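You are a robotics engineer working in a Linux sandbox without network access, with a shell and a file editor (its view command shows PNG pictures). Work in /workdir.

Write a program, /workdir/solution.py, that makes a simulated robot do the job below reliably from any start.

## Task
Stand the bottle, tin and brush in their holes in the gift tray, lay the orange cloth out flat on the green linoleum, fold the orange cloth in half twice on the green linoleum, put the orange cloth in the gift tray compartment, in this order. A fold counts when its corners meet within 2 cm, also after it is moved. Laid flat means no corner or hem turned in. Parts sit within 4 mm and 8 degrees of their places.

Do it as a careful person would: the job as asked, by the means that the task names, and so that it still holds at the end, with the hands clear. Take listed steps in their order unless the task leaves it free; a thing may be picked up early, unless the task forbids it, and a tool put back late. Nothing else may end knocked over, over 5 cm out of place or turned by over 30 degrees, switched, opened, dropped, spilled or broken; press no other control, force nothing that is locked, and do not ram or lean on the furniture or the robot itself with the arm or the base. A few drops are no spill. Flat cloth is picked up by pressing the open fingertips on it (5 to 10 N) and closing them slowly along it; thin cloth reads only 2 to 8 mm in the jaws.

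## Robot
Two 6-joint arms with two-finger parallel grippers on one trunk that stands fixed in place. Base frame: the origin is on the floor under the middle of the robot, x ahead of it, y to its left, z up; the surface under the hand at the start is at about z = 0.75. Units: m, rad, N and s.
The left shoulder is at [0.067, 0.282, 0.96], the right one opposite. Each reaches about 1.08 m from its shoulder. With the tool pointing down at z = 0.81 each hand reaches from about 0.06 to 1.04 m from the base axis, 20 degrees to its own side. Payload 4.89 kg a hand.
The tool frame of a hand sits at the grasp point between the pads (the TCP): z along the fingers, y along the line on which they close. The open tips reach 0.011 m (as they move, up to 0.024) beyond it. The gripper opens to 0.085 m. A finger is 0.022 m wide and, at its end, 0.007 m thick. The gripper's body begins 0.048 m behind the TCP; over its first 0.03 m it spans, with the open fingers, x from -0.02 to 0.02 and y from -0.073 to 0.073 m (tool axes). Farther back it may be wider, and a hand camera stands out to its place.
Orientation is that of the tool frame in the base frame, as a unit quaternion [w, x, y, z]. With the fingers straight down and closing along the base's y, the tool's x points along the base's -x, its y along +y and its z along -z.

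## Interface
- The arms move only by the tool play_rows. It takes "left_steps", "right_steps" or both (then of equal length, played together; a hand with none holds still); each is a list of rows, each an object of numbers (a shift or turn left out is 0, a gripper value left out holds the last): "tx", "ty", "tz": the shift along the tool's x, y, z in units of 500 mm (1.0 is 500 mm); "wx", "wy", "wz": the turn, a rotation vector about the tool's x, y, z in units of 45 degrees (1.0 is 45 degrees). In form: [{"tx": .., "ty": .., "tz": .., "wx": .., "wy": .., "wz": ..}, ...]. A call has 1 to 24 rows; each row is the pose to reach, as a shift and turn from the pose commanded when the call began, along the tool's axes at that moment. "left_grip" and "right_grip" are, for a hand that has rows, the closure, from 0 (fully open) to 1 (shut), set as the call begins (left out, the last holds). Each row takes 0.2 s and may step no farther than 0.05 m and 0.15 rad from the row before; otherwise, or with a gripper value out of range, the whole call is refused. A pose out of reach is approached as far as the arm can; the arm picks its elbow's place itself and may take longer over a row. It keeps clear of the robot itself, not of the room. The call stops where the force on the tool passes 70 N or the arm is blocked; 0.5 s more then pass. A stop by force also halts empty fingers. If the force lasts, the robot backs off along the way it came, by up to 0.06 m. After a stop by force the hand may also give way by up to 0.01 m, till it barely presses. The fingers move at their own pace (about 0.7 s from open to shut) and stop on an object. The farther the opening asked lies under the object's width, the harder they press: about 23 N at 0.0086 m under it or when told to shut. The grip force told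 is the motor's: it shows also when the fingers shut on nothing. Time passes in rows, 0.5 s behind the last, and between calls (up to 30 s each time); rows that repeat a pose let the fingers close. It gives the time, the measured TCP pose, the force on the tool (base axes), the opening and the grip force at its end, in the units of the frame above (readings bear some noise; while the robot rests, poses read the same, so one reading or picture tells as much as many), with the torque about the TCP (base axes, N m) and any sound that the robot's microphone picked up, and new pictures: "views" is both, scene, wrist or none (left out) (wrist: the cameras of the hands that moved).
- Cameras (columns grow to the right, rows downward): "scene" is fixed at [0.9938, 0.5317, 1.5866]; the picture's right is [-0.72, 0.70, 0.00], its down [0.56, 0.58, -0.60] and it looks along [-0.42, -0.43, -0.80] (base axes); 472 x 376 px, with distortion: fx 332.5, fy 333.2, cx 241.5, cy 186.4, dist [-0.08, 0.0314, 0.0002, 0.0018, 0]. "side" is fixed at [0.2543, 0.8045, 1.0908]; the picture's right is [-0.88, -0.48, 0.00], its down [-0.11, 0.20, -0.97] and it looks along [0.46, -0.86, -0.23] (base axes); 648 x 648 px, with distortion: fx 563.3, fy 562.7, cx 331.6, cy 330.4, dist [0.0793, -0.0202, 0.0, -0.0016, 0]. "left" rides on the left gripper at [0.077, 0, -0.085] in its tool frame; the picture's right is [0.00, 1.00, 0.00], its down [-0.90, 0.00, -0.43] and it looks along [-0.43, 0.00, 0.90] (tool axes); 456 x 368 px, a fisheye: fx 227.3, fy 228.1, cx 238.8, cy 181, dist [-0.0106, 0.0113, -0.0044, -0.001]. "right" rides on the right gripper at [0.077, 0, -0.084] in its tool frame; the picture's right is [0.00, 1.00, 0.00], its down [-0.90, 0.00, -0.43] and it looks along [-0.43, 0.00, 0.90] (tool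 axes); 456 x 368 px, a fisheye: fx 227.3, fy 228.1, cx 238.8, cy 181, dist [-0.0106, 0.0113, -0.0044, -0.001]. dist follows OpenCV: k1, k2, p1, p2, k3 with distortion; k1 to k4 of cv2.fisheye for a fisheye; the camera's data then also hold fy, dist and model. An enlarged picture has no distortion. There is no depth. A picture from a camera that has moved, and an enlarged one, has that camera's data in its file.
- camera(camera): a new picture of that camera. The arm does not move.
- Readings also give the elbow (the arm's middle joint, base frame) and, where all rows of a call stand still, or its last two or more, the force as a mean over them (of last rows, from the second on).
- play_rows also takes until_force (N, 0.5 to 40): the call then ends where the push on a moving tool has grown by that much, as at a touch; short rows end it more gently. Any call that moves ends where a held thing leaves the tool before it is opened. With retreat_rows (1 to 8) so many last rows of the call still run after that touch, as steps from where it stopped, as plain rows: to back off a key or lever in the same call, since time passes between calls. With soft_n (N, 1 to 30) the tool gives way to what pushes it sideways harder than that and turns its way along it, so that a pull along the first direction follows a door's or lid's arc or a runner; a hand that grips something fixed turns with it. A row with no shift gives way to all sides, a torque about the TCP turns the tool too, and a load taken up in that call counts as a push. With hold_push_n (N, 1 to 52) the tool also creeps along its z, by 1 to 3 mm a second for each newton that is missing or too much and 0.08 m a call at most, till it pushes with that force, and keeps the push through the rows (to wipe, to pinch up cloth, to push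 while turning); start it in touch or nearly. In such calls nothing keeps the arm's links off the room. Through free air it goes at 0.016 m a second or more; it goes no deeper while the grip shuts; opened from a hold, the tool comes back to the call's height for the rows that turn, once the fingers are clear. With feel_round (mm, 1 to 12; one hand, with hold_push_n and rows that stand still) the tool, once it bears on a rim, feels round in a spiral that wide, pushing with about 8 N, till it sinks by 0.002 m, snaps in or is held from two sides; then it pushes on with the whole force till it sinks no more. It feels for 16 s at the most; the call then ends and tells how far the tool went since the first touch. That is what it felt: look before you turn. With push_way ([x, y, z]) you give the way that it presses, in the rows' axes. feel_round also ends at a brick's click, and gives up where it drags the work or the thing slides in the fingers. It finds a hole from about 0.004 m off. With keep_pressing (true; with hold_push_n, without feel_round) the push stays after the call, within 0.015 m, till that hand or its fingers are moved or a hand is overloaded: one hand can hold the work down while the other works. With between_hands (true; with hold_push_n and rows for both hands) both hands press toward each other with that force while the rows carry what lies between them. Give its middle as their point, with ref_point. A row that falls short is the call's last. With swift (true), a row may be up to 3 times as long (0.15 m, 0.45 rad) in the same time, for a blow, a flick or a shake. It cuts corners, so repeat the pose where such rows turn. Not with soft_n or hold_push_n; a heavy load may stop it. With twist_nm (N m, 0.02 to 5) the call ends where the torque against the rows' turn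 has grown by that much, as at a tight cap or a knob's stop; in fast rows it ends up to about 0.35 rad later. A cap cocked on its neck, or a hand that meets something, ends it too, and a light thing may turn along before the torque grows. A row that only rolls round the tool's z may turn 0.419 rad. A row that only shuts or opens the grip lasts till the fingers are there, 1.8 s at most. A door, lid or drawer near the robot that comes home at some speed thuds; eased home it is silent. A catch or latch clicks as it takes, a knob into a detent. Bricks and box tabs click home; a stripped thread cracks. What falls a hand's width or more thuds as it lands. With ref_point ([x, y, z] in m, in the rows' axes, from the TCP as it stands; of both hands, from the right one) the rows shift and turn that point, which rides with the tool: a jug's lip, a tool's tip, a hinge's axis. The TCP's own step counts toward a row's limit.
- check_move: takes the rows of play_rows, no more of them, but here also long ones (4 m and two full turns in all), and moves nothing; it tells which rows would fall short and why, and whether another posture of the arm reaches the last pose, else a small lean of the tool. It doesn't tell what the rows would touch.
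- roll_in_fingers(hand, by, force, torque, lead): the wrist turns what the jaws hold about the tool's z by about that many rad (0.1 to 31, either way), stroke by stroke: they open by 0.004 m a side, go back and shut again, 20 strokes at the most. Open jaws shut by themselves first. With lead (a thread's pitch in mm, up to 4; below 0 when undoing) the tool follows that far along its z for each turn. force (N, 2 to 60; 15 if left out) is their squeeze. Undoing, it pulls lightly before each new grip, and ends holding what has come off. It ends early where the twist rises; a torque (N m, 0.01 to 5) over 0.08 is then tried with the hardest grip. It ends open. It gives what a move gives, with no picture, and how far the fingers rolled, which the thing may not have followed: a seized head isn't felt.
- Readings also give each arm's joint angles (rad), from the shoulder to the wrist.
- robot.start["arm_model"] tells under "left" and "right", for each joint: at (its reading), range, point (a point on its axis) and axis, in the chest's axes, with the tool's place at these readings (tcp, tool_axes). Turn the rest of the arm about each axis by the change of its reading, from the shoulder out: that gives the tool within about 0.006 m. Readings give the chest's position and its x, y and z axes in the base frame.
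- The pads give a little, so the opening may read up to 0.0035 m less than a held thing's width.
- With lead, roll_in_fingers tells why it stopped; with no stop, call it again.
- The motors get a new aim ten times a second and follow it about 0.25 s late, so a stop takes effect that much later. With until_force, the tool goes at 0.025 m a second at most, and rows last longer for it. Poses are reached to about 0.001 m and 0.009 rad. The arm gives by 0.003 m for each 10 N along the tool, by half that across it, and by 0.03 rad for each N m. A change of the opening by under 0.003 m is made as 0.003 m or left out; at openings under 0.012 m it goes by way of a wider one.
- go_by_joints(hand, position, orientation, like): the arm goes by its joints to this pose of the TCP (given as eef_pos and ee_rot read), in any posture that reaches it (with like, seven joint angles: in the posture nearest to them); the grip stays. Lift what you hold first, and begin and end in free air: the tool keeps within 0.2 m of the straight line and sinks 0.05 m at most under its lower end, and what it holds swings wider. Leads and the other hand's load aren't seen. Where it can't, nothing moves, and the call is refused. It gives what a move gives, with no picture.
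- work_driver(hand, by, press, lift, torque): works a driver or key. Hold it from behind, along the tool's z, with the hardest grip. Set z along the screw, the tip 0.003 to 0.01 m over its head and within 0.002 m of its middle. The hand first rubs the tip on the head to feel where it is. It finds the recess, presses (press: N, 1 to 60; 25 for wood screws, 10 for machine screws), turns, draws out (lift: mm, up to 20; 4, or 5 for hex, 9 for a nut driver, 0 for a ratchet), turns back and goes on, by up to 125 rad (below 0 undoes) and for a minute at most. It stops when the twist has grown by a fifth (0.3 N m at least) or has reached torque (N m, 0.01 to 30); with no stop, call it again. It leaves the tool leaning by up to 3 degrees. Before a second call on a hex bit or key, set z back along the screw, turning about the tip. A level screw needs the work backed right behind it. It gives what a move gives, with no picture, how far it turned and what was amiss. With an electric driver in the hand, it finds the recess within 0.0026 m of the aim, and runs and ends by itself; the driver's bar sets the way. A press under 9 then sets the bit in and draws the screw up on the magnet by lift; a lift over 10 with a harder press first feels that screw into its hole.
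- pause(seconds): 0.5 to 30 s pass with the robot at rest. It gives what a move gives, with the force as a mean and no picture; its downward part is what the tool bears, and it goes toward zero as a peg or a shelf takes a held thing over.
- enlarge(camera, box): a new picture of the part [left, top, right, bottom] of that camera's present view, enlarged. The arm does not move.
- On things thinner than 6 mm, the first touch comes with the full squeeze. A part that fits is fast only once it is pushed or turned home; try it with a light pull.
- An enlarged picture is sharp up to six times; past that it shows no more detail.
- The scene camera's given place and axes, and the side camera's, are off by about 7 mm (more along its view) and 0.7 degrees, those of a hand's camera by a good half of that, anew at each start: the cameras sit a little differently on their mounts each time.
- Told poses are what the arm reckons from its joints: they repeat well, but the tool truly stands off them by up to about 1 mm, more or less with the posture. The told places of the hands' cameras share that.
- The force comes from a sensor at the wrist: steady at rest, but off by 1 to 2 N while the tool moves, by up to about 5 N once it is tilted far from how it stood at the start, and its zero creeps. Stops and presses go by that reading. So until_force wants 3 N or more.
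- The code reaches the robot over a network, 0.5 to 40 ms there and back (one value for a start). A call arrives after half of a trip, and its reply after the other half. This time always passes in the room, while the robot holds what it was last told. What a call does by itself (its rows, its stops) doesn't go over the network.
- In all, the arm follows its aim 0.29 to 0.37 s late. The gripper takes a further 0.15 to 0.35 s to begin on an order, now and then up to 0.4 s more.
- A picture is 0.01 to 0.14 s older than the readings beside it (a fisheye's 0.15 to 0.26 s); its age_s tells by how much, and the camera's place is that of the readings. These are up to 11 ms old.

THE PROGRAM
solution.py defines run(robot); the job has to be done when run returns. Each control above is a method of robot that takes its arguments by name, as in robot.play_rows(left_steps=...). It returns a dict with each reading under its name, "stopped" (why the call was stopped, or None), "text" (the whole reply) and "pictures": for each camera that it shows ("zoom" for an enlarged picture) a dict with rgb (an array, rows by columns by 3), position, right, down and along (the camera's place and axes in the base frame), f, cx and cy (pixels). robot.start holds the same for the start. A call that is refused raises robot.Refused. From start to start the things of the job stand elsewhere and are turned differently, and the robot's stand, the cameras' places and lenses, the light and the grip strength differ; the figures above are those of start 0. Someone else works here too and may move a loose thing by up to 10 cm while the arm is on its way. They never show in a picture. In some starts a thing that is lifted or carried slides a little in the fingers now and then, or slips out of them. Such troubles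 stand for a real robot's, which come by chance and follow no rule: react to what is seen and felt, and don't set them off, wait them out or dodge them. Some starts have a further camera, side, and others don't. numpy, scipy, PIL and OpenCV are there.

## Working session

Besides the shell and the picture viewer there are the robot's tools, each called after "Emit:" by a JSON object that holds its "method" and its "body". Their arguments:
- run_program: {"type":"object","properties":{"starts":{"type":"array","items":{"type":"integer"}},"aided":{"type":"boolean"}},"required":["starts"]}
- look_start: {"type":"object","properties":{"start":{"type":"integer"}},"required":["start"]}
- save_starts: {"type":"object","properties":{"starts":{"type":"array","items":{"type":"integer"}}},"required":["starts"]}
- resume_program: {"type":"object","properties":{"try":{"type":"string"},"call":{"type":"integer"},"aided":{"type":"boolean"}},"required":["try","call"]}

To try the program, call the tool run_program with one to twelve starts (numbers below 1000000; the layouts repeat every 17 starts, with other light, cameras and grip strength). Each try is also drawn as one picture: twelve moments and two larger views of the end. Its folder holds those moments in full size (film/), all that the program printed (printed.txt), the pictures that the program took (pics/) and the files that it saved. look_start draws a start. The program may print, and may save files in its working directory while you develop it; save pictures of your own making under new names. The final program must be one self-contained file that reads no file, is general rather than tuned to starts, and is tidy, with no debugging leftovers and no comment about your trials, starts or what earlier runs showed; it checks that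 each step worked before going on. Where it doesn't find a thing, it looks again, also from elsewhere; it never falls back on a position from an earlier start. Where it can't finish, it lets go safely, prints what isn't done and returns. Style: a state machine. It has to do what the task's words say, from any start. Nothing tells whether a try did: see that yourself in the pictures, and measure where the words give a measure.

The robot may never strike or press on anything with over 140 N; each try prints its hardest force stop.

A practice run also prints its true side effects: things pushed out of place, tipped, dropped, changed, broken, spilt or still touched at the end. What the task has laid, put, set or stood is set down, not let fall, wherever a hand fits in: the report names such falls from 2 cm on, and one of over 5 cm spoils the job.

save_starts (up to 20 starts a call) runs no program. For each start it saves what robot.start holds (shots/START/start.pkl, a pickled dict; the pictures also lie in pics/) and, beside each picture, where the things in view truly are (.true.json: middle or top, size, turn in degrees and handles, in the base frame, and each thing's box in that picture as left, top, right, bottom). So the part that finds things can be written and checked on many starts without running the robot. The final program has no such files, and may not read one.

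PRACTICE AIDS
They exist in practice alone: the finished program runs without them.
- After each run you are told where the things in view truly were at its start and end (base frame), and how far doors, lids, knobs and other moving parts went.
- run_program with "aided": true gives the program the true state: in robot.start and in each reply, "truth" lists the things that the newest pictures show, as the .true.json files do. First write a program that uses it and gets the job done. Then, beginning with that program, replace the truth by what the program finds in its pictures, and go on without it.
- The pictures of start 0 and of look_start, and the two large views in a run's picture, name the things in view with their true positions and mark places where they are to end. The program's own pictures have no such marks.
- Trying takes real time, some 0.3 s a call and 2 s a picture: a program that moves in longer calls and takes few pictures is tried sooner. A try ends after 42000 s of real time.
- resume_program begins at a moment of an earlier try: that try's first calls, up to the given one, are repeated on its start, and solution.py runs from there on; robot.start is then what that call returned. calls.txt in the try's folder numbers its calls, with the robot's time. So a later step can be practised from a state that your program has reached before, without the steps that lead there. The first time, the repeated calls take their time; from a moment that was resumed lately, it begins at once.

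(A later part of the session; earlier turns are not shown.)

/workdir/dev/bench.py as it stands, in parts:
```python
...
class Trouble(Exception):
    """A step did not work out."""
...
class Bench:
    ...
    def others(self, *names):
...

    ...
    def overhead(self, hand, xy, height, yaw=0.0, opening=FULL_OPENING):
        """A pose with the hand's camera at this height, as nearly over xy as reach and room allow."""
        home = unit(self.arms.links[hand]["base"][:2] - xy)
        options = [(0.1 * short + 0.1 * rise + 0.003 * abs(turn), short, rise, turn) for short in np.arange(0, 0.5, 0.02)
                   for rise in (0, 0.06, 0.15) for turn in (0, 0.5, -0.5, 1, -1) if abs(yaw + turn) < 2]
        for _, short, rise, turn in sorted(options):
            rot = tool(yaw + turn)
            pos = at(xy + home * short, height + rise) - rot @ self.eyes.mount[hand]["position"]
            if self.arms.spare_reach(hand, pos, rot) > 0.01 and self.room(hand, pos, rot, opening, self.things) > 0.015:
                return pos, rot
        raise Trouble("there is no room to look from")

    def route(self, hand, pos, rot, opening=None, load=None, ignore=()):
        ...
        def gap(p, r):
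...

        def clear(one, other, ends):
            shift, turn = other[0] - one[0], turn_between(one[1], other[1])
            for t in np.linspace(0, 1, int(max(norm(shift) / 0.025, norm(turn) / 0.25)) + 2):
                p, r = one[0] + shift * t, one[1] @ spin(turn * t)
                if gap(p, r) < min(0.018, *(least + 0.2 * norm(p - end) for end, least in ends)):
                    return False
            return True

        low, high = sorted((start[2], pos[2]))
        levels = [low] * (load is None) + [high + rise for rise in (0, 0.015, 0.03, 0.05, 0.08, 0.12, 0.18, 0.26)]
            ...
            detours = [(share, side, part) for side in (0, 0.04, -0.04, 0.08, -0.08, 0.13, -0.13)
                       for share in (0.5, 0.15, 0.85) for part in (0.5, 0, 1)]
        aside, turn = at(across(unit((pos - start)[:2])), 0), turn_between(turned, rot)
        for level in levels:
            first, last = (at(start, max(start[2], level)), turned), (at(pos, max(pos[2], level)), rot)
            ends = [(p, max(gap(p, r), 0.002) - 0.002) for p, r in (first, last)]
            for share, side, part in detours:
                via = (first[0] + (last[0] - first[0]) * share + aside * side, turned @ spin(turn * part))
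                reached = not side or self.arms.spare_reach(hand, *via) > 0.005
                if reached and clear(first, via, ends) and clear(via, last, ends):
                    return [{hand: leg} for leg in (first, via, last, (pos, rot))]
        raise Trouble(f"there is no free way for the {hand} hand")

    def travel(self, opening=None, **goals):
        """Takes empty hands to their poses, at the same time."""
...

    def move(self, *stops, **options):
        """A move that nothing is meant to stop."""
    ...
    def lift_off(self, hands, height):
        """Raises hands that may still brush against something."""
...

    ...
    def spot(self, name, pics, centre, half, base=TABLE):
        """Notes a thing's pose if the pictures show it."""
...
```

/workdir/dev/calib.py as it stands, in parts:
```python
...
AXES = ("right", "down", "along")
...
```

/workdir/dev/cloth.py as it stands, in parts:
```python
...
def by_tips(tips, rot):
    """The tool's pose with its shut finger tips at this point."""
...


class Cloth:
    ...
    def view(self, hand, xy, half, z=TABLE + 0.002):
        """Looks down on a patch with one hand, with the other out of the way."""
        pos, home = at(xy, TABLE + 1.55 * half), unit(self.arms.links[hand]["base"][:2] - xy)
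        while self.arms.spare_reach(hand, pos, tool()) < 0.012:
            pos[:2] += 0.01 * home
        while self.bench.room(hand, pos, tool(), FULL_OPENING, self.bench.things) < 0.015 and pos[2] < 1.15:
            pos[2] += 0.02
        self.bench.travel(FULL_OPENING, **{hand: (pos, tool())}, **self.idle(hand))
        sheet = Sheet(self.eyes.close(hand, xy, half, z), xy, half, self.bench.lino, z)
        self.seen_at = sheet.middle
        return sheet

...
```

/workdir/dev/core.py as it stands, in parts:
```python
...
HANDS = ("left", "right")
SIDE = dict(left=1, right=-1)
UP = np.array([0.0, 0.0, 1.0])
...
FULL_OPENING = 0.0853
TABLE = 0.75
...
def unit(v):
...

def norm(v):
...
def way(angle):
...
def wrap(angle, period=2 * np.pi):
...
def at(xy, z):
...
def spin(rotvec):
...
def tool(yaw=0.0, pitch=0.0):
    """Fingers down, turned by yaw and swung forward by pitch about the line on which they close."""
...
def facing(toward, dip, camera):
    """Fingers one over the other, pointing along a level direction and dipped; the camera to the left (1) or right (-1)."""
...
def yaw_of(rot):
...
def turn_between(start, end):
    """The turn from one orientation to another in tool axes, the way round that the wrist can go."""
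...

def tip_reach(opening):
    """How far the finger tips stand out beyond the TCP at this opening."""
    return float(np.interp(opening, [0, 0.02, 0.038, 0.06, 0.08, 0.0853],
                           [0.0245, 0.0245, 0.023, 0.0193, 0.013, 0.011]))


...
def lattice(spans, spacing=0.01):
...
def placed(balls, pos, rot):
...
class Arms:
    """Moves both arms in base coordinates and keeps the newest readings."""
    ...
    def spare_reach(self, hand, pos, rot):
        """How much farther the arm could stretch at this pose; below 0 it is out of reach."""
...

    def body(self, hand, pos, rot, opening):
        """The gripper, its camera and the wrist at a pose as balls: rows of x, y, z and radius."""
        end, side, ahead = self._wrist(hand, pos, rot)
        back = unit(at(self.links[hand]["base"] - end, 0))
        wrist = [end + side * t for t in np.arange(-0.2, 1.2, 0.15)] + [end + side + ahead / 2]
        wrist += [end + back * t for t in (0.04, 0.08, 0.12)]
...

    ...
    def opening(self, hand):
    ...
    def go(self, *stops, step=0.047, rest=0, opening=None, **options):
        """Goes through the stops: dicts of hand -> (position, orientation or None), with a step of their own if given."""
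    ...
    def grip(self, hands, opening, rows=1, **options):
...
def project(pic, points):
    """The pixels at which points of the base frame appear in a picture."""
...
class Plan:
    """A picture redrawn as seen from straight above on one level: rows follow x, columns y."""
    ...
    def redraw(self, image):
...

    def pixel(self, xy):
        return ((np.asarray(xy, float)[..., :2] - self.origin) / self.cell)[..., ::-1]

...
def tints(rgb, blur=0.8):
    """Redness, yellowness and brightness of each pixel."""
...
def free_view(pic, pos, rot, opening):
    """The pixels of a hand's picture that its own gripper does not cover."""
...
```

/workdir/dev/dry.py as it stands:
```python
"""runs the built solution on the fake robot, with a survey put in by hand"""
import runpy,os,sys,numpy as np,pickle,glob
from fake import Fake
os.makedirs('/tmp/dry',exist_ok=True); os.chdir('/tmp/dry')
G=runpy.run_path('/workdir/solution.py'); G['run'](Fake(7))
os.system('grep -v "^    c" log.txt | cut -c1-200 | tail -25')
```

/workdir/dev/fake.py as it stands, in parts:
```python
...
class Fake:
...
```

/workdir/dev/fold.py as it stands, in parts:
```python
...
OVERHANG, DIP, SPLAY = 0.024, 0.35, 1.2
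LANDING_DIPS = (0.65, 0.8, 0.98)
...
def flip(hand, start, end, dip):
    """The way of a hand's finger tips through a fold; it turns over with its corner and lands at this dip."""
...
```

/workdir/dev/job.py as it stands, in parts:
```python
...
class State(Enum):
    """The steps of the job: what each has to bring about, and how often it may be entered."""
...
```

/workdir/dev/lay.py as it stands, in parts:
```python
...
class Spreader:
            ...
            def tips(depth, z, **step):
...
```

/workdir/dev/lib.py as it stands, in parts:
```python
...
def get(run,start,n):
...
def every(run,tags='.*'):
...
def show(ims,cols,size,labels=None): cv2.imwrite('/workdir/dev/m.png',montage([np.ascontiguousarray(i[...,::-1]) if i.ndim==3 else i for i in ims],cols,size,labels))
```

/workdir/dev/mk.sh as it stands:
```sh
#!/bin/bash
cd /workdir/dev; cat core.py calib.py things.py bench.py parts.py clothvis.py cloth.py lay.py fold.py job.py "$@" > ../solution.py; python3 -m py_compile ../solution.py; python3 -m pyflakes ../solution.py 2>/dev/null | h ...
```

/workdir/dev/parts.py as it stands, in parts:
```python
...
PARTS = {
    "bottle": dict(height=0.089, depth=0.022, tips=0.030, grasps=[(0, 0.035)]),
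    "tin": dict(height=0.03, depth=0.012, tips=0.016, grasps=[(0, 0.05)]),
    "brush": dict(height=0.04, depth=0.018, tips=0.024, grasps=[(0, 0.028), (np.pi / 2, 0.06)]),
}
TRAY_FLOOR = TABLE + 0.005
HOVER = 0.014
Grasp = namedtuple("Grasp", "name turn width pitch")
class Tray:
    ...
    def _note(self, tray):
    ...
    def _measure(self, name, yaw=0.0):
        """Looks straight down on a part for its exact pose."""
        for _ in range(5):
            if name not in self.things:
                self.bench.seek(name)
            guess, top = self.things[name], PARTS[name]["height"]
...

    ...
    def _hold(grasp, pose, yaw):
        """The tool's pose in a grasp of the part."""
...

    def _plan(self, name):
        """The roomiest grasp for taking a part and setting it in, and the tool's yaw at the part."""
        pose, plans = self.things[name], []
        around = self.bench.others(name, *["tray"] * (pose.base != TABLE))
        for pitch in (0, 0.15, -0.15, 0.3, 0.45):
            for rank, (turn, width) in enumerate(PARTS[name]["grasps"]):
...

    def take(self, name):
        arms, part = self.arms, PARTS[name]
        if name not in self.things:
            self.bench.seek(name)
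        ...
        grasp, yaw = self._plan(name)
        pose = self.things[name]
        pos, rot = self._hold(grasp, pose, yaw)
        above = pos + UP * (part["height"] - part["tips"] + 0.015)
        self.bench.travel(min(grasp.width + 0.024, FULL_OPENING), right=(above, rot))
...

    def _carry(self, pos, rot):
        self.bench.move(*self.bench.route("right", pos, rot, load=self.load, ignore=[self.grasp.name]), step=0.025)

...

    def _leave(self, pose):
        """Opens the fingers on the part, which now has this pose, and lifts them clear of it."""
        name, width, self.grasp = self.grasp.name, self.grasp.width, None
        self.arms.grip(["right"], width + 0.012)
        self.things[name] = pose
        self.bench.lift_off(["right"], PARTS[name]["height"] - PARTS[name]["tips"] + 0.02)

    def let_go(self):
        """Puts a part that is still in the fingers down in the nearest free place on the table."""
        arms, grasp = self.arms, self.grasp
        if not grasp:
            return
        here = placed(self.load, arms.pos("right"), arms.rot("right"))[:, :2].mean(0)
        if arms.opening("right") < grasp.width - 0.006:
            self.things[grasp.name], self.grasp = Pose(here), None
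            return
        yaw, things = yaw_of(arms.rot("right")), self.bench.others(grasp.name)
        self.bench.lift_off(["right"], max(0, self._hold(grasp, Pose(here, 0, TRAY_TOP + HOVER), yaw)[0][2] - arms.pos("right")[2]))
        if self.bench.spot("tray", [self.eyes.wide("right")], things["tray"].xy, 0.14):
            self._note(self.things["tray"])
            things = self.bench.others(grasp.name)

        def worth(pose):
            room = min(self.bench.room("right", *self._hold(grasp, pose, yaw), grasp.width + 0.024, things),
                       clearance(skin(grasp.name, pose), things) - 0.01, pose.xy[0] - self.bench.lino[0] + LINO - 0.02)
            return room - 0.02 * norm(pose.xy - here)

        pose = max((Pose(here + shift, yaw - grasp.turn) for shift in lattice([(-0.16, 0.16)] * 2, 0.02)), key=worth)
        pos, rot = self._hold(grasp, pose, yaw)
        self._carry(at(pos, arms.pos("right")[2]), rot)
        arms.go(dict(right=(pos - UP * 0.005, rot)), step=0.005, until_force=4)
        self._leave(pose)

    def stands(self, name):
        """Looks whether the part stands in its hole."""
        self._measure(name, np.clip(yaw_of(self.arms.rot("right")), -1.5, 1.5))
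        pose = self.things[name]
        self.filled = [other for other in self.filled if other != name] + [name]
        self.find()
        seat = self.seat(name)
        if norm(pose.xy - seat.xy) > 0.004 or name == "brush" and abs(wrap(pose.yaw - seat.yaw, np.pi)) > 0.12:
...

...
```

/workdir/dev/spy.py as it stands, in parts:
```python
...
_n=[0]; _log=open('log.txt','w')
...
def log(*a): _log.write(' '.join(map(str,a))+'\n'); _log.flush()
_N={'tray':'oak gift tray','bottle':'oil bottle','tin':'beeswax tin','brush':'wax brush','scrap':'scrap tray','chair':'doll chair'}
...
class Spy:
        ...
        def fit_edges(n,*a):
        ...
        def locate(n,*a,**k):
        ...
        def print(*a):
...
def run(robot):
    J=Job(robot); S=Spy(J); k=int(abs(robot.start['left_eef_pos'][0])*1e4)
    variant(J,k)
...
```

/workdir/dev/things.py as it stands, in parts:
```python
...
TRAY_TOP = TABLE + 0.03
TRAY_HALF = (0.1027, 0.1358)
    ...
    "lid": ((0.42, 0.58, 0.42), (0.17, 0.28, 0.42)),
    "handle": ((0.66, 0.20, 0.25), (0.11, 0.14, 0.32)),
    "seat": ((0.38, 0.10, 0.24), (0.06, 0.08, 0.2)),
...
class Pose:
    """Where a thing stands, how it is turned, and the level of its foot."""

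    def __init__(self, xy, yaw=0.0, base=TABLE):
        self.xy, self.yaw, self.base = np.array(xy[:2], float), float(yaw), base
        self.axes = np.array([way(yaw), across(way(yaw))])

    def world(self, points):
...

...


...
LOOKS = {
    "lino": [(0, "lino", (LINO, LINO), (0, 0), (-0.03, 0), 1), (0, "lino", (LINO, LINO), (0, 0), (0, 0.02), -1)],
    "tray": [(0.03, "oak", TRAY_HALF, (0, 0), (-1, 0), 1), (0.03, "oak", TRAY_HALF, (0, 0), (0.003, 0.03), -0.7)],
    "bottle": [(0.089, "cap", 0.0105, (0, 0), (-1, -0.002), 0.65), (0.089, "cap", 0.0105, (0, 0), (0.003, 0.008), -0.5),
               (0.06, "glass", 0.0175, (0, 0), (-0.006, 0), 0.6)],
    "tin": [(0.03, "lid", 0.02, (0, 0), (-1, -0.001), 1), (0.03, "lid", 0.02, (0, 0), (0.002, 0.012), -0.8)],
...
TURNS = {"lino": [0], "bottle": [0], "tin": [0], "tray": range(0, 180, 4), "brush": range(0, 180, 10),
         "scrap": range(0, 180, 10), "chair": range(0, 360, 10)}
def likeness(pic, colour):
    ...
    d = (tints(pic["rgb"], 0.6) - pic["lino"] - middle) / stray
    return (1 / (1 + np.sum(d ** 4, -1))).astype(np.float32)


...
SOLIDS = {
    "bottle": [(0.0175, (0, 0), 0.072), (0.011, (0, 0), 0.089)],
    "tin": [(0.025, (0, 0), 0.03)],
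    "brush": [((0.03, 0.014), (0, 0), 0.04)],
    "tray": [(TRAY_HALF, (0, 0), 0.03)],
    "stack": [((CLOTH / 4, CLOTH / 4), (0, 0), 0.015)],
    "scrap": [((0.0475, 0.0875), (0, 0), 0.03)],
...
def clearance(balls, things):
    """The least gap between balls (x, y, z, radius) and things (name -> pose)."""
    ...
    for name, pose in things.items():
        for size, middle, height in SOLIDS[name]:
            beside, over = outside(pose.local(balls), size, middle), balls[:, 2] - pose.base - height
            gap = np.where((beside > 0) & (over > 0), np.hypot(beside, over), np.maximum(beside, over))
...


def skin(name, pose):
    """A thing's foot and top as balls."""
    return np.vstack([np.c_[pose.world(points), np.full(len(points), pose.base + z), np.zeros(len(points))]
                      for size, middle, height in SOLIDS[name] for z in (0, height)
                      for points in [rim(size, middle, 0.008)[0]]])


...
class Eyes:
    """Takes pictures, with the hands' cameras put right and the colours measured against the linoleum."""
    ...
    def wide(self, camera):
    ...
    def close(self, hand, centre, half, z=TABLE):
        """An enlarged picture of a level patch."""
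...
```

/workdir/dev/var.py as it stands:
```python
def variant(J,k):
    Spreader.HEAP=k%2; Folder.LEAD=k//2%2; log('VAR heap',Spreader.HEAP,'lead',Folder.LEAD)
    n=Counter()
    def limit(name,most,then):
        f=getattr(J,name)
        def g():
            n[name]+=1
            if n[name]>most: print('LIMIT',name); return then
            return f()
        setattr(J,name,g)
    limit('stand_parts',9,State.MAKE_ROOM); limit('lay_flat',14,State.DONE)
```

```bash
cd /workdir/dev; export PYTHONPATH=$PYTHONPATH:/workdir/dev:/workdir; cat > t30.py <<'E'
from lib import *
from fake import Fake
A=Arms(Fake(2))
for dip in LANDING_DIPS:
    r0=facing(way(np.pi+SPLAY),dip,1); p0=by_tips(np.array([.843,.186,.855]),r0)[0]; p1=np.array([.77,.11,1.04]); tn=turn_between(r0,tool())
    print(dip,yaw_of(r0),[round(A.spare_reach('left',p0+(p1-p0)*t,r0@spin(tn*t)),3) for t in np.linspace(0,1,9)])
E
python3 t30.py; cat fake.py | head -70
```

```text
0.65 2.7707963267948967 [0.044, 0.013, -0.008, -0.018, -0.017, -0.005, 0.016, 0.046, 0.08]
0.8 2.7707963267948967 [0.057, 0.03, 0.011, 0.001, 0.001, 0.01, 0.028, 0.052, 0.08]
0.98 2.7707963267948967 [0.068, 0.048, 0.033, 0.024, 0.023, 0.029, 0.041, 0.059, 0.08]
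"""a kinematic stand-in for the robot: catches slips of the pen before a real run. Pictures are the start's."""
import numpy as np
from scipy.spatial.transform import Rotation as Rot
class Fake:
    class Refused(Exception): pass
    def __init__(s,k):
        from col import load
        s.start,s.T=load(k); s.start['truth']=list(s.T.values()); s.s={a:b for a,b in s.start.items() if a not in('pictures','arm_model')}; s.widths=[]
    def R(s,h): w,x,y,z=s.s[h+'_ee_rot']; return Rot.from_quat([x,y,z,w]).as_matrix()
    def play_rows(s,**k):
        m=3 if k.get('swift') else 1
        for h in('left','right'):
            if h+'_steps' not in k: assert h+'_grip' not in k,'grip without rows'; continue
            rows=k[h+'_steps']; assert 1<=len(rows)<=24; R=s.R(h); p=np.array(s.s[h+'_eef_pos']); pt=np.zeros(3); pr=Rot.identity()
            for r in rows:
                t=np.array([r.get(a,0) for a in('tx','ty','tz')])*.5; w=Rot.from_rotvec(np.array([r.get(a,0) for a in('wx','wy','wz')])*np.pi/4)
                assert np.linalg.norm(t-pt)<=.05*m and (pr.inv()*w).magnitude()<=.15*m; pt,pr=t,w
                if hasattr(s,'A') and s.A.spare_reach(h,p+R@t,R@w.as_matrix())<0: print('reach',h,p+R@t)
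            s.s[h+'_eef_pos']=list(p+R@t); q=Rot.from_matrix(R@w.as_matrix()).as_quat(); s.s[h+'_ee_rot']=[q[3],*q[:3]]
            if h+'_grip' in k:
                w=0.0853*(1-k[h+'_grip']); s.s[h+'_width']=0.003 if w<0.001 else w+0.012*(len(rows)==1 and w<s.s[h+'_width']-0.02)
        s.s['time']+=len(rows)*.2+.5
        return dict(s.s,text='',stopped=None)
    def camera(s,camera): return dict(s.s,pictures={camera:dict(s.start['pictures'][camera])})
    def enlarge(s,camera,box): return dict(s.s,pictures={'zoom':dict(s.start['pictures'][camera])})
```

```bash
cd /workdir/dev; export PYTHONPATH=$PYTHONPATH:/workdir/dev:/workdir; cat > t31.py <<'E'
from lib import *
from fake import Fake
A=Arms(Fake(2)); E=Eyes(A); ims=[]
for k in (2,3,4):
  for hand in HANDS:
    y=0.13*SIDE[hand]-0.018*SIDE[hand]
    pos,rot=by_tips(*flip(hand,np.array([.52,y]),np.array([.77,y]),.65)[k])
    m=E.mount[hand]; pic=dict(m,position=pos+rot@m['position'],**{a:rot@m[a] for a in AXES}); pic['rgb']=np.full_like(m['rgb'],200)
    pic['free']=free_view(pic,pos,rot,0.002)&(m['rgb'].max(-1)>6)
    pl=Plan(pic,(.72,0),(.15,.22),TABLE); im=np.dstack([pl.seen*200]*3).astype(np.uint8)
    cv2.polylines(im,[pl.pixel(np.array([(.5,-.137),(.785,-.137),(.785,.137),(.5,.137)])).astype(np.int32)],True,(255,100,0),2)
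    cv2.circle(im,tuple(pl.pixel(pic['position']).astype(int)),5,(0,0,255),-1)
    ims.append(im); print(k,hand,pic['position'])
show(ims,6,200)
E
python3 t31.py
```

```text
2 left [0.51 0.17 0.94]
2 right [ 0.51 -0.17  0.94]
3 left [0.64 0.17 0.99]
3 right [ 0.64 -0.17  0.99]
4 left [0.77 0.16 0.96]
4 right [ 0.77 -0.16  0.96]
```

View /workdir/dev/m.png

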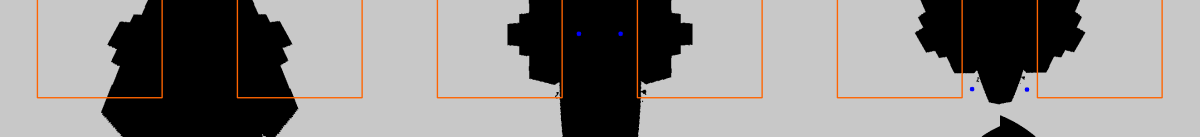

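```bash
cd /workdir/dev; export PYTHONPATH=$PYTHONPATH:/workdir/dev:/workdir; cat > t32.py <<'E'
from lib import *
seen=Counter()
for s,n,t,d in every('026','(layflat|glide|layroughly|layin|tidyup|smooth)_close.|survey_wider|stands_closer'):
    pic=d['pic']; T={x['name']:x for x in d['truth']}
    if pic.get('lino') is None: continue
    ti=tints(pic['rgb'])-pic['lino']; out=[]
    def samp(P):
        uv=project(pic,P).round().astype(int); H,W=ti.shape[:2]; ok=(uv[:,0]>=0)&(uv[:,0]<W)&(uv[:,1]>=0)&(uv[:,1]<H); uv=uv[ok]
        uv=uv[pic['free'][uv[:,1],uv[:,0]]]
        return ti[uv[:,1],uv[:,0]],pic['rgb'][uv[:,1],uv[:,0]]
    key=t[-1]
    if 'stands' in t:
        tr=T['oak gift tray']; P=Pose(tr['centre'],np.radians(tr['yaw'])); v,c=samp(np.c_[P.world(lattice([(-.1,.1),(-.13,.13)],.004)),np.full(len(lattice([(-.1,.1),(-.13,.13)],.004)),.78)]); what='oak'
    elif 'orange cloth' in T and (T['orange cloth']['lies_open']>.8 or 'tidy' in t):
        c=np.array(T['orange cloth']['centre']); L=lattice([(-.05,.05)]*2,.004); v,c=samp(np.c_[c[:2]+L,np.full(len(L),.755)]); what='cloth'
    else: continue
    if len(v)<50 or seen[s,what,key]: continue
    seen[s,what,key]+=1; w=v[:,0]+v[:,1]
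    print(s,what,key,np.median(v,0).round(2),np.median(c,0),'w',np.percentile(w,[5,50,80]).round(2))
E
python3 t32.py
```

```text
51 oak r [0.45 0.17 0.29] [232.  191.5 140. ] w [0.41 0.61 0.71]
51 cloth l [0.66 0.55 0.39] [254. 169.  83.] w [0.88 1.21 1.35]
52 oak r [0.52 0.2  0.39] [177. 144. 104.] w [0.66 0.72 0.76]
52 cloth l [0.8  0.69 0.41] [201. 124.  55.] w [1.45 1.48 1.5 ]
53 oak r [0.46 0.2  0.18] [229. 188. 135.] w [0.53 0.65 0.71]
53 cloth l [0.7  0.63 0.28] [230. 147.  67.] w [1.27 1.33 1.37]
54 oak r [0.52 0.19 0.26] [163. 136.  99.] w [0.63 0.71 0.78]
54 cloth l [0.8  0.69 0.4 ] [203. 118.  52.] w [1.17 1.49 1.52]
55 oak r [0.52 0.21 0.3 ] [194. 161. 114.] w [0.64 0.73 0.76]
55 cloth l [0.78 0.71 0.38] [204. 126.  53.] w [1.47 1.49 1.5 ]
56 oak r [0.53 0.2  0.35] [200. 169. 127.] w [0.67 0.73 0.77]
56 cloth l [0.78 0.68 0.11] [168. 107.  50.] w [1.06 1.46 1.48]
57 oak r [0.51 0.2  0.31] [191. 160. 115.] w [0.61 0.71 0.75]
57 cloth l [0.77 0.72 0.34] [193. 120.  50.] w [1.47 1.49 1.5 ]
58 oak r [0.51 0.21 0.23] [182. 148. 100.] w [0.63 0.72 0.75]
58 cloth l [0.79 0.71 0.4 ] [215. 129.  54.] w [1.02 1.51 1.53]
59 oak r [0.52 0.21 0.24] [180. 155. 113.] w [0.63 0.72 0.76]
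59 cloth l [0.8  0.68 0.46] [199. 120.  53.] w [1.45 1.48 1.5 ]
59 cloth r [0.82 0.68 0.38] [207. 131.  59.] w [1.46 1.5  1.51]
60 oak r [0.52 0.21 0.26] [169. 141.  98.] w [0.66 0.72 0.76]
60 cloth l [0.78 0.7  0.41] [225. 137.  58.] w [1.36 1.48 1.5 ]
60 cloth r [0.8  0.71 0.41] [198. 122.  51.] w [1.46 1.52 1.53]
61 oak r [0.51 0.18 0.34] [192. 162. 119.] w [0.62 0.69 0.73]
61 cloth l [0.77 0.69 0.24] [221. 135.  59.] w [1.17 1.46 1.48]
61 cloth r [0.81 0.71 0.38] [198. 123.  53.] w [1.47 1.52 1.54]
62 oak r [0.52 0.19 0.49] [224. 174. 116.] w [0.59 0.71 0.74]
62 cloth l [0.76 0.72 0.32] [217. 129.  51.] w [1.44 1.48 1.5 ]
62 cloth r [0.8  0.71 0.5 ] [225. 132.  51.] w [1.48 1.52 1.53]
```

```bash
cd /workdir/dev; mkdir -p v26; cp core.py calib.py things.py bench.py parts.py clothvis.py cloth.py lay.py fold.py job.py spy.py var.py v26/; cat > ed1.py <<'E'
def sub(f,a,b):
    s=open(f).read(); assert s.count(a)==1,(f,a,s.count(a)); open(f,'w').write(s.replace(a,b))
E
cat > e1.py <<'E'
from ed1 import sub
# ---- core
sub('core.py','''    def pixel(self, xy):''','''    def crossings(self, z):
        """Where the lines of sight to its places cross another level."""
        return self.eye[:2] + (self.xy - self.eye[:2]) * (self.eye[2] - z) / (self.eye[2] - self.z)

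    def pixel(self, xy):''')
# ---- bench: keep the way within reach
sub('bench.py','''        def clear(one, other, ends):
            shift, turn = other[0] - one[0], turn_between(one[1], other[1])
            for t in np.linspace(0, 1, int(max(norm(shift) / 0.025, norm(turn) / 0.25)) + 2):
                p, r = one[0] + shift * t, one[1] @ spin(turn * t)
                if gap(p, r) < min(0.018, *(least + 0.2 * norm(p - end) for end, least in ends)):
                    return False
            return True

''','''        def spare(poses):
            return min(self.arms.spare_reach(hand, *pose) for pose in poses)

''')
sub('bench.py','''                reached = not side or self.arms.spare_reach(hand, *via) > 0.005
                if reached and clear(first, via, ends) and clear(via, last, ends):
                    return [{hand: leg} for leg in (first, via, last, (pos, rot))]
''','''                for _ in range(8):
                    poses = between(first, via) + between(via, last)
                    if spare(poses) > min(0.006, spare([first, last]) - 0.002):
                        break
                    via = (via[0] + at(self.arms.homeward(hand, via[0]), 0) * 0.02, via[1])
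                if all(gap(p, r) >= min(0.018, *(least + 0.2 * norm(p - end) for end, least in ends)) for p, r in poses):
                    return [{hand: leg} for leg in (first, via, last, (pos, rot))]
''')
sub('core.py','''def tip_reach(opening):''','''def between(one, other):
    """Poses all along the straight way from one to another."""
    shift, turn = other[0] - one[0], turn_between(one[1], other[1])
    count = int(max(norm(shift) / 0.025, norm(turn) / 0.25)) + 2
    return [(one[0] + shift * t, one[1] @ spin(turn * t)) for t in np.linspace(0, 1, count)]


def tip_reach(opening):''')
sub('core.py','''    def body(self, hand, pos, rot, opening):''','''    def homeward(self, hand, xy):
        return unit(self.links[hand]["base"][:2] - xy[:2])

    def body(self, hand, pos, rot, opening):''')
sub('bench.py','home = unit(self.arms.links[hand]["base"][:2] - xy)','home = self.arms.homeward(hand, xy)')
sub('cloth.py','unit(self.arms.links[hand]["base"][:2] - xy)','self.arms.homeward(hand, xy)')
# ---- postures
sub('things.py','''    """Where a thing stands, how it is turned, and the level of its foot."""

    def __init__(self, xy, yaw=0.0, base=TABLE):
        self.xy, self.yaw, self.base = np.array(xy[:2], float), float(yaw), base
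''','''    """Where a thing stands, how it is turned, the level of its foot and, if it has fallen over, how it lies."""

    def __init__(self, xy, yaw=0.0, base=TABLE, fall=None):
        self.xy, self.yaw, self.base, self.fall = np.array(xy[:2], float), float(yaw), base, fall
''')
sub('things.py','''    "tray": [(TRAY_HALF, (0, 0), 0.03)],
''','''    "lying bottle": [((0.036, 0.0175), (-0.004, 0), 0.035), ((0.0085, 0.011), (0.0405, 0), 0.029)],
    "lying tin": [((0.015, 0.025), (-0.003, 0), 0.05)],
    "lying brush": [((0.02, 0.03), (-0.0115, 0), 0.028)],
    "upturned tin": [(0.025, (0, 0), 0.03)],
    "upturned brush": [((0.014, 0.03), (0, 0), 0.04)],
    "tray": [(TRAY_HALF, (0, 0), 0.03)],
''')
sub('things.py','''        for size, middle, height in SOLIDS[name]:
            beside''','''        for size, middle, height in SOLIDS[pose.fall or name]:
            beside''')
sub('things.py','for size, middle, height in SOLIDS[name] for z','for size, middle, height in SOLIDS[pose.fall or name] for z')
# ---- parts
sub('parts.py','''TRAY_FLOOR =''','''# Of a fallen part: its width, the height at which the pads take it, and the turns after which it lies the same.
FALLEN = {
    "lying bottle": (0.035, 0.0175, [0]), "lying tin": (0.05, 0.025, [0]), "lying brush": (0.06, 0.017, [0]),
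    "upturned tin": (0.05, 0.016, range(0, 360, 30)), "upturned brush": (0.06, 0.016, [0, 180]),
}
TRAY_FLOOR =''')
s=open('parts.py').read()
a=s.index('        pose = self.things[name]\n        pos, rot = self._hold(grasp, pose, yaw)\n        above'); b=s.index('    def _carry(')
s=s[:a]+'''        self._seize(grasp, *self._hold(grasp, self.things[name], yaw))

    def _seize(self, grasp, pos, rot):
        """Comes down on a part, if it is still there, and closes the fingers on it."""
        arms, name, pose = self.arms, grasp.name, self.things[grasp.name]
        balls = skin(name, pose)
        above = at(pos, balls[:, 2].max() + 0.015 + tip_reach(grasp.width))
        self.bench.travel(min(grasp.width + 0.024, FULL_OPENING), right=(above, rot))
        still, score = locate(pose.fall or name, [self.eyes.wide("right")], pose.xy, 0.025, pose.base, 0.001)
        if not pose.fall and (score < 0.28 or norm(still.xy - pose.xy) > (0.022 if name == "brush" else 0.007)):
            raise Trouble(f"the {name} has been moved")
        self.bench.move(dict(right=(pos, rot)), step=0.02, until_force=6)
        arms.grip(["right"], grasp.width - 0.012)
        if abs(arms.opening("right") - grasp.width) > 0.005:
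            raise Trouble(f"the {name} is not in the fingers")
        self.grasp, self.load = grasp, np.c_[(balls[:, :3] - arms.pos("right")) @ arms.rot("right"), balls[:, 3]]

    def turn_over(self, name):
        """Takes a fallen part with a leaning hand, turns it a quarter turn toward standing and sets it down."""
        pose, options = self.things[name], []
        width, pad, turns = FALLEN[pose.fall]
        for turn in np.radians(turns):
            for pitch in (-0.8, -0.95, -1.1, 0.75, 0.6, 0.45):
                yaw = wrap(pose.yaw + turn + np.pi * (pitch > 0))
                rot = tool(yaw, pitch)
                pos = at(pose.xy, pose.base + pad) - rot[:, 2] * (tip_reach(width) - 0.007)
                room = min(self.bench.room("right", pos, rot, width + 0.024, self._around(name)),
                           2 * self.arms.spare_reach("right", pos + UP * 0.05, rot), 0.01)
                options.append((room - 0.01 * abs(abs(pitch) - 0.8) - 0.001 * abs(yaw) - (abs(yaw) > 2.3), pitch, yaw, pos))
        _, pitch, yaw, pos = max(options, key=lambda option: option[0])
        self._seize(Grasp(name, 0, width, pitch), pos, tool(yaw, pitch))
        self.bench.move(dict(right=(pos + UP * 0.05, None)), step=0.025)
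        self._put_down([tool(yaw, pitch - np.sign(pitch) * np.pi / 2) for yaw in (-1.5, -1, -0.5, 0, 0.5, 1, 1.5)])

'''+s[b:]
a=s.index('    def _leave('); b=s.index('    def stands(')
s=s[:a]+'''    def _leave(self, pose):
        """Opens the fingers on the part, which now has this pose, and lifts them clear of it."""
        arms, name, width, self.grasp = self.arms, self.grasp.name, self.grasp.width, None
        arms.grip(["right"], width + 0.012)
        self.things[name] = pose
        self.bench.lift_off(["right"], pose.base + PARTS[name]["height"] + 0.02 - arms.tips("right")[2])

    def _put_down(self, rots):
        """Sets the part in the fingers down in the nearest free place on the table, at one of these orientations."""
        arms, grasp, things = self.arms, self.grasp, self.bench.others(self.grasp.name)
        here, options = placed(self.load, arms.pos("right"), arms.rot("right"))[:, :2].mean(0), []
        for rot in rots:
            balls = placed(self.load, 0, rot)
            for shift in lattice([(-0.16, 0.16)] * 2, 0.033):
                pos = at(here + shift - balls[:, :2].mean(0), TABLE - balls[:, 2].min())
                room = min(self.bench.room("right", pos, rot, grasp.width + 0.024, things),
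                           clearance(balls + (*pos, 0), things) - 0.015, here[0] + shift[0] - self.bench.edge - 0.05,
                           2 * arms.spare_reach("right", pos + UP * 0.06, rot))
                worth = room - 0.02 * norm(shift) - 0.001 * norm(turn_between(arms.rot("right"), rot))
                options.append((worth, here + shift, pos, rot))
        _, xy, pos, rot = max(options, key=lambda option: option[0])
        self._carry(pos + UP * 0.025, rot)
        arms.go(dict(right=(pos - UP * 0.008, rot)), step=0.005, until_force=4)
        self._leave(Pose(xy))

    def let_go(self):
        """Puts down a part that is still in the fingers."""
        arms, grasp = self.arms, self.grasp
        if not grasp:
            return
        balls = placed(self.load, arms.pos("right"), arms.rot("right"))
        if arms.opening("right") < grasp.width - 0.006:
            self.things[grasp.name], self.grasp = Pose(balls[:, :2].mean(0)), None
            return
        self.bench.lift_off(["right"], max(0, TRAY_TOP + HOVER - balls[:, 2].min()))
        if self.bench.spot("tray", [self.eyes.wide("right")], self.things["tray"].xy, 0.14):
            self._note(self.things["tray"])
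        self._put_down([arms.rot("right")])

'''+s[b:]
open('parts.py','w').write(s)
sub('parts.py','''        pose, plans = self.things[name], []
        around = self.bench.others(name, *["tray"] * (pose.base != TABLE))
''','''        pose, around, plans = self.things[name], self._around(name), []
''')
sub('parts.py','''    def _plan(self, name):''','''    def _around(self, name):
        """The things that may be in the way of taking a part."""
        return self.bench.others(name, *["tray"] * (self.things[name].base != TABLE))

    def _plan(self, name):''')
sub('parts.py','''        arms, part = self.arms, PARTS[name]
        if name not in self.things:''','''        if name not in self.things:''')
E
python3 e1.py; cat > xparts.py <<'E'

def variant(J,k):
    B,T,A=J.bench,J.tray,J.bench.arms
    def pictures(name,label,xy,yaw):
        J.spy.tag='s'+label.replace(' ','')
        for dx,z in ((-0.1,1.14),(0,0.96)):
            B.travel(FULL_OPENING,right=B.overhead('right',xy+(dx,dx/2),z,0.4))
            B.eyes.wide('right') if dx else B.eyes.close('right',xy,0.075,TABLE+0.03)
        t=J.spy.TR[_N[name]]; log('POSE',label,_n[0],xy,yaw,{q:t[q] for q in t if q not in('box','name')})
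    def turn(name,fall,yaw,then):
        t=J.spy.TR[_N[name]]; xy=B.things[name].xy
        B.things[name]=Pose(xy,yaw,TABLE,fall)
        lv=T._leave; got={}
        def leave(pose):
            got.update(pad=A.pos('right')+A.rot('right')[:,2]*(tip_reach(T.grasp.width)-0.007),yaw=yaw_of(A.rot('right'))+np.pi*(T.grasp.pitch>0)); lv(pose)
        T._leave=leave
        try: T.turn_over(name)
        finally: T._leave=lv
        c=np.array(J.spy.TR[_N[name]]['centre'][:2]); log('TURNED',fall,got)
        pictures(name,then,got['pad'][:2],got['yaw'])
        return got
    def stand_parts():
        for n,w,pad,turns in(('bottle',.035,.04,range(0,360,30)),('tin',.05,.018,range(0,360,30)),('brush',.06,.0315,[90,270])):
            FALLEN['up '+n]=(w,pad,turns); SOLIDS['up '+n]=SOLIDS[n]; LOOKS['up '+n]=LOOKS[n]; TURNS['up '+n]=[0]
        for f in FALLEN:
            LOOKS.setdefault(f,LOOKS['tin']); TURNS.setdefault(f,[0])
        for name in ('brush','tin','bottle'):
            try:
                T._measure(name)
                g=turn(name,'up '+name,B.things[name].yaw,'lying '+name)
                B.things[name]=Pose(g['pad'][:2],g['yaw']+np.pi,TABLE,'lying '+name)
                if name!='bottle' and k%2:
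                    # turn on, onto its head
                    SOLIDS['back '+name]=[(sz,(-m[0],0),h) for sz,m,h in SOLIDS['lying '+name]]; FALLEN['back '+name]=FALLEN['lying '+name]; LOOKS['back '+name]=LOOKS['tin']; TURNS['back '+name]=[0]
                    if name=='brush': B.things[name].xy=g['pad'][:2]+way(g['yaw'])*0.005; SOLIDS['back brush']=[((0.02,0.03),(0.0065,0),0.028)]
                    else: B.things[name].xy=g['pad'][:2]+way(g['yaw'])*0.004; SOLIDS['back tin']=[((0.015,0.025),(-0.001,0),0.05)]
                    g=turn(name,'back '+name,g['yaw'],'upturned '+name)
                    B.things[name]=Pose(g['pad'][:2],g['yaw'],TABLE,'upturned '+name)
                else:
                    turn(name,'lying '+name,g['yaw']+np.pi,'standing '+name)
            except Trouble as e:
                print('X: %s %s'%(name,e)); J.let_go()
        return State.DONE
    J.stand_parts=stand_parts
E
sed -i 's/J=Job(robot); S=Spy(J);/J=Job(robot); J.spy=S=Spy(J);/' spy.py; ./mk.sh spy.py xparts.py; export PYTHONPATH=$PYTHONPATH:/workdir/dev:/workdir; python3 dry.py | tail
```

```text
   loc bottle #31 0.83 (-5,0) -4deg
   fit bottle #31 0.56 (-6,1) -4deg
   loc up bottle #32 0.22 [ 0.59 -0.32]
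TURNED up bottle {'pad': array([ 0.62, -0.35,  0.76]), 'yaw': 4.141592653589793}
POSE lying bottle 34 [ 0.62 -0.35] 4.141592653589793 {'centre': [0.595, -0.316, 0.794], 'size': [0.035, 0.035, 0.089], 'yaw': -176.0, 'tilt': 0, 'foot_top_z': [0.75, 0.839]}
   loc lying bottle #35 0.12 [ 0.61 -0.34]
TURNED lying bottle {'pad': array([ 0.62, -0.34,  0.78]), 'yaw': 0.5}
POSE standing bottle 37 [ 0.62 -0.34] 0.5 {'centre': [0.595, -0.316, 0.794], 'size': [0.035, 0.035, 0.089], 'yaw': -176.0, 'tilt': 0, 'foot_top_z': [0.75, 0.839]}
END 92.6 lo0.29 top50 z(1,1,1,1) pair(148,148) all(209,209)
 lo0.29 top50 z(1,1,1,1) pair(148,148) all(209,209)
```

```bash
cd /workdir/dev; export PYTHONPATH=$PYTHONPATH:/workdir/dev:/workdir; sed -i "s/way(g\['yaw'\])\*0.005; SOLIDS\['back brush'\]=\[((0.02,0.03),(0.0065,0),0.028)\]/way(g['yaw'])*0.008; SOLIDS['back brush']=[((0.02,0.03),(0.0035,0),0.028)]/" xparts.py; cat > t33.py <<'E'
from lib import *
ims=[];lab=[]
for s,n,t,d in every('026','(survey|take)_wider|take_closer'):
    pic=d['pic']; T={x['name']:x for x in d['truth']}
    if pic.get('lino') is None or s not in(51,53) or 'beeswax tin' not in T: continue
    c=np.array(T['beeswax tin']['centre']); pl=Plan(pic,c,.04,.78,.0005)
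    if pl.seen.mean()<.9 or len([l for l in lab if l.startswith(str(s))])>5: continue
    ti=pl.redraw(tints(pic['rgb'],.6))-pic['lino']; r=np.linalg.norm(pl.xy-c[:2],axis=-1)
    print(s,n,t,np.median(ti[r<.012],0).round(2),np.median(pl.rgb[r<.012],0),'rim',np.median(ti[(r>.021)&(r<.024)],0).round(2),'around',np.median(ti[r>.033],0).round(2))
    ims.append(pl.rgb); lab.append('%d:%d'%(s,n))
show(ims,12,110,lab)
E
python3 t33.py
```

```text
51 6 survey_wider [0.28 0.05 0.34] [255. 255. 212.] rim [ 0.29 -0.08  0.32] around [0.38 0.05 0.1 ]
51 10 survey_wider [0.26 0.12 0.29] [238. 242. 189.] rim [ 0.29 -0.04  0.2 ] around [0.38 0.05 0.01]
51 14 survey_wider [0.28 0.13 0.34] [254. 255. 197.] rim [0.31 0.   0.22] around [0.38 0.06 0.1 ]
51 26 take_wider [0.28 0.09 0.38] [255. 255. 205.] rim [ 0.29 -0.05  0.31] around [0.38 0.05 0.15]
51 27 take_wider [0.27 0.26 0.27] [226. 228. 155.] rim [ 0.32  0.06 -0.03] around [ 0.38  0.06 -0.19]
51 28 take_wider [0.28 0.12 0.38] [255. 255. 198.] rim [0.32 0.07 0.12] around [0.39 0.09 0.12]
53 6 survey_wider [0.25 0.23 0.35] [255. 252. 177.] rim [ 0.25 -0.02  0.23] around [ 0.34  0.03 -0.06]
53 10 survey_wider [0.24 0.22 0.35] [254. 254. 179.] rim [ 0.23 -0.02  0.23] around [0.34 0.04 0.03]
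53 14 survey_wider [0.24 0.12 0.35] [255. 255. 200.] rim [ 0.24 -0.08  0.34] around [0.33 0.04 0.08]
53 25 take_wider [0.26 0.17 0.29] [255. 255. 188.] rim [ 0.27 -0.09  0.27] around [ 0.36  0.03 -0.09]
53 26 take_wider [0.26 0.16 0.29] [255. 255. 190.] rim [ 0.27 -0.09  0.28] around [ 0.36  0.03 -0.08]
53 27 take_wider [0.26 0.28 0.28] [254. 254. 169.] rim [0.31 0.   0.15] around [ 0.37  0.05 -0.07]
```

```bash
cd /workdir/dev; export PYTHONPATH=$PYTHONPATH:/workdir/dev:/workdir; cat > e2.py <<'E'
from ed1 import sub
sub('things.py','''    "handle": ((0.66''','''    "glare": ((0.26, 0.23, 0.36), (0.08, 0.22, 0.2)),
    "handle": ((0.66''')
sub('things.py','''    return (1 / (1 + np.sum(d ** 4, -1))).astype(np.float32)''','''    alike = (1 / (1 + np.sum(d ** 4, -1))).astype(np.float32)
    return np.maximum(alike, likeness(pic, "glare") * (pic["rgb"][..., 1] > 215)) if colour == "lid" else alike''')
E
python3 e2.py; cat > t34.py <<'E'
from lib import *
out={}
for s,n,t,d in every('026','take_wider|(take|stands)_closer|survey_wider'):
    pic=d['pic']; T={x['name']:x for x in d['truth']}
    if pic.get('lino') is None or 'beeswax tin' not in T or len(out.get(s,[]))>5: continue
    c=np.array(T['beeswax tin']['centre']); 
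    if c[2]>.77 or Plan(pic,c,.03,.78).seen.mean()<.9: continue
    p,q=locate('tin',[pic],c[:2],.25); p2,q2=fit_edges('tin',pic,p,(.003,.0015))
    out.setdefault(s,[]).append('%s%.2f/%d/%.1f'%(t[-6],q,1000*norm(p.xy-c[:2]),q2))
for s in out: print(s,*out[s])
E
python3 t34.py; ./mk.sh spy.py xparts.py; python3 dry.py | tail -3
```

```text
51 _0.50/2/0.3 _0.70/2/0.4 _0.77/3/0.6 _0.65/1/0.5 _0.70/1/0.5 _0.77/0/0.0
52 _0.74/6/0.3 _0.73/6/0.3 _0.77/6/0.5 c0.79/0/1.0 _0.79/0/0.7
53 _0.80/4/0.4 _0.77/6/0.3 _0.64/2/0.2 _0.76/0/0.4 _0.67/0/0.5 _0.83/0/1.0
54 _0.64/8/0.4 _0.67/8/0.6 _0.64/7/0.4 _0.74/0/1.0 c0.84/0/1.0 _0.80/0/1.0
55 _0.78/2/0.6 _0.73/0/0.4 _0.66/0/0.4 _0.74/2/0.5 _0.83/0/1.0 c0.86/2/1.0
56 _0.76/0/0.6 _0.73/0/0.4 _0.77/4/0.8 _0.75/2/1.0 c0.84/0/1.0 _0.80/0/1.0
57 _0.71/10/0.4 _0.71/12/0.4 _0.77/7/0.4 _0.80/2/0.7 c0.86/2/1.0 _0.81/2/1.0
58 _0.62/4/0.5 _0.62/7/0.4 _0.67/6/0.4 _0.62/1/0.5 c0.89/0/1.0 _0.89/0/1.0
59 _0.68/4/0.5 _0.71/4/0.5 _0.70/2/0.3 _0.71/0/0.5 c0.85/0/1.0 _0.83/0/0.5
60 _0.79/2/0.5 _0.78/2/0.8 _0.80/0/0.6 c0.86/0/1.0 _0.82/0/1.0
61 _0.63/0/0.3 _0.68/2/0.3 _0.75/2/0.5 c0.87/0/1.0 _0.84/0/1.0
62 _0.62/6/0.3 _0.66/8/0.1 _0.68/1/0.4 _0.79/2/0.9 c0.80/2/1.0 _0.78/0/1.0
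POSE standing bottle 37 [ 0.62 -0.34] 0.5 {'centre': [0.595, -0.316, 0.794], 'size': [0.035, 0.035, 0.089], 'yaw': -176.0, 'tilt': 0, 'foot_top_z': [0.75, 0.839]}
END 92.39999999999999 lo0.29 top50 z(1,1,1,1) pair(148,148) all(209,209)
 lo0.29 top50 z(1,1,1,1) pair(148,148) all(209,209)
```

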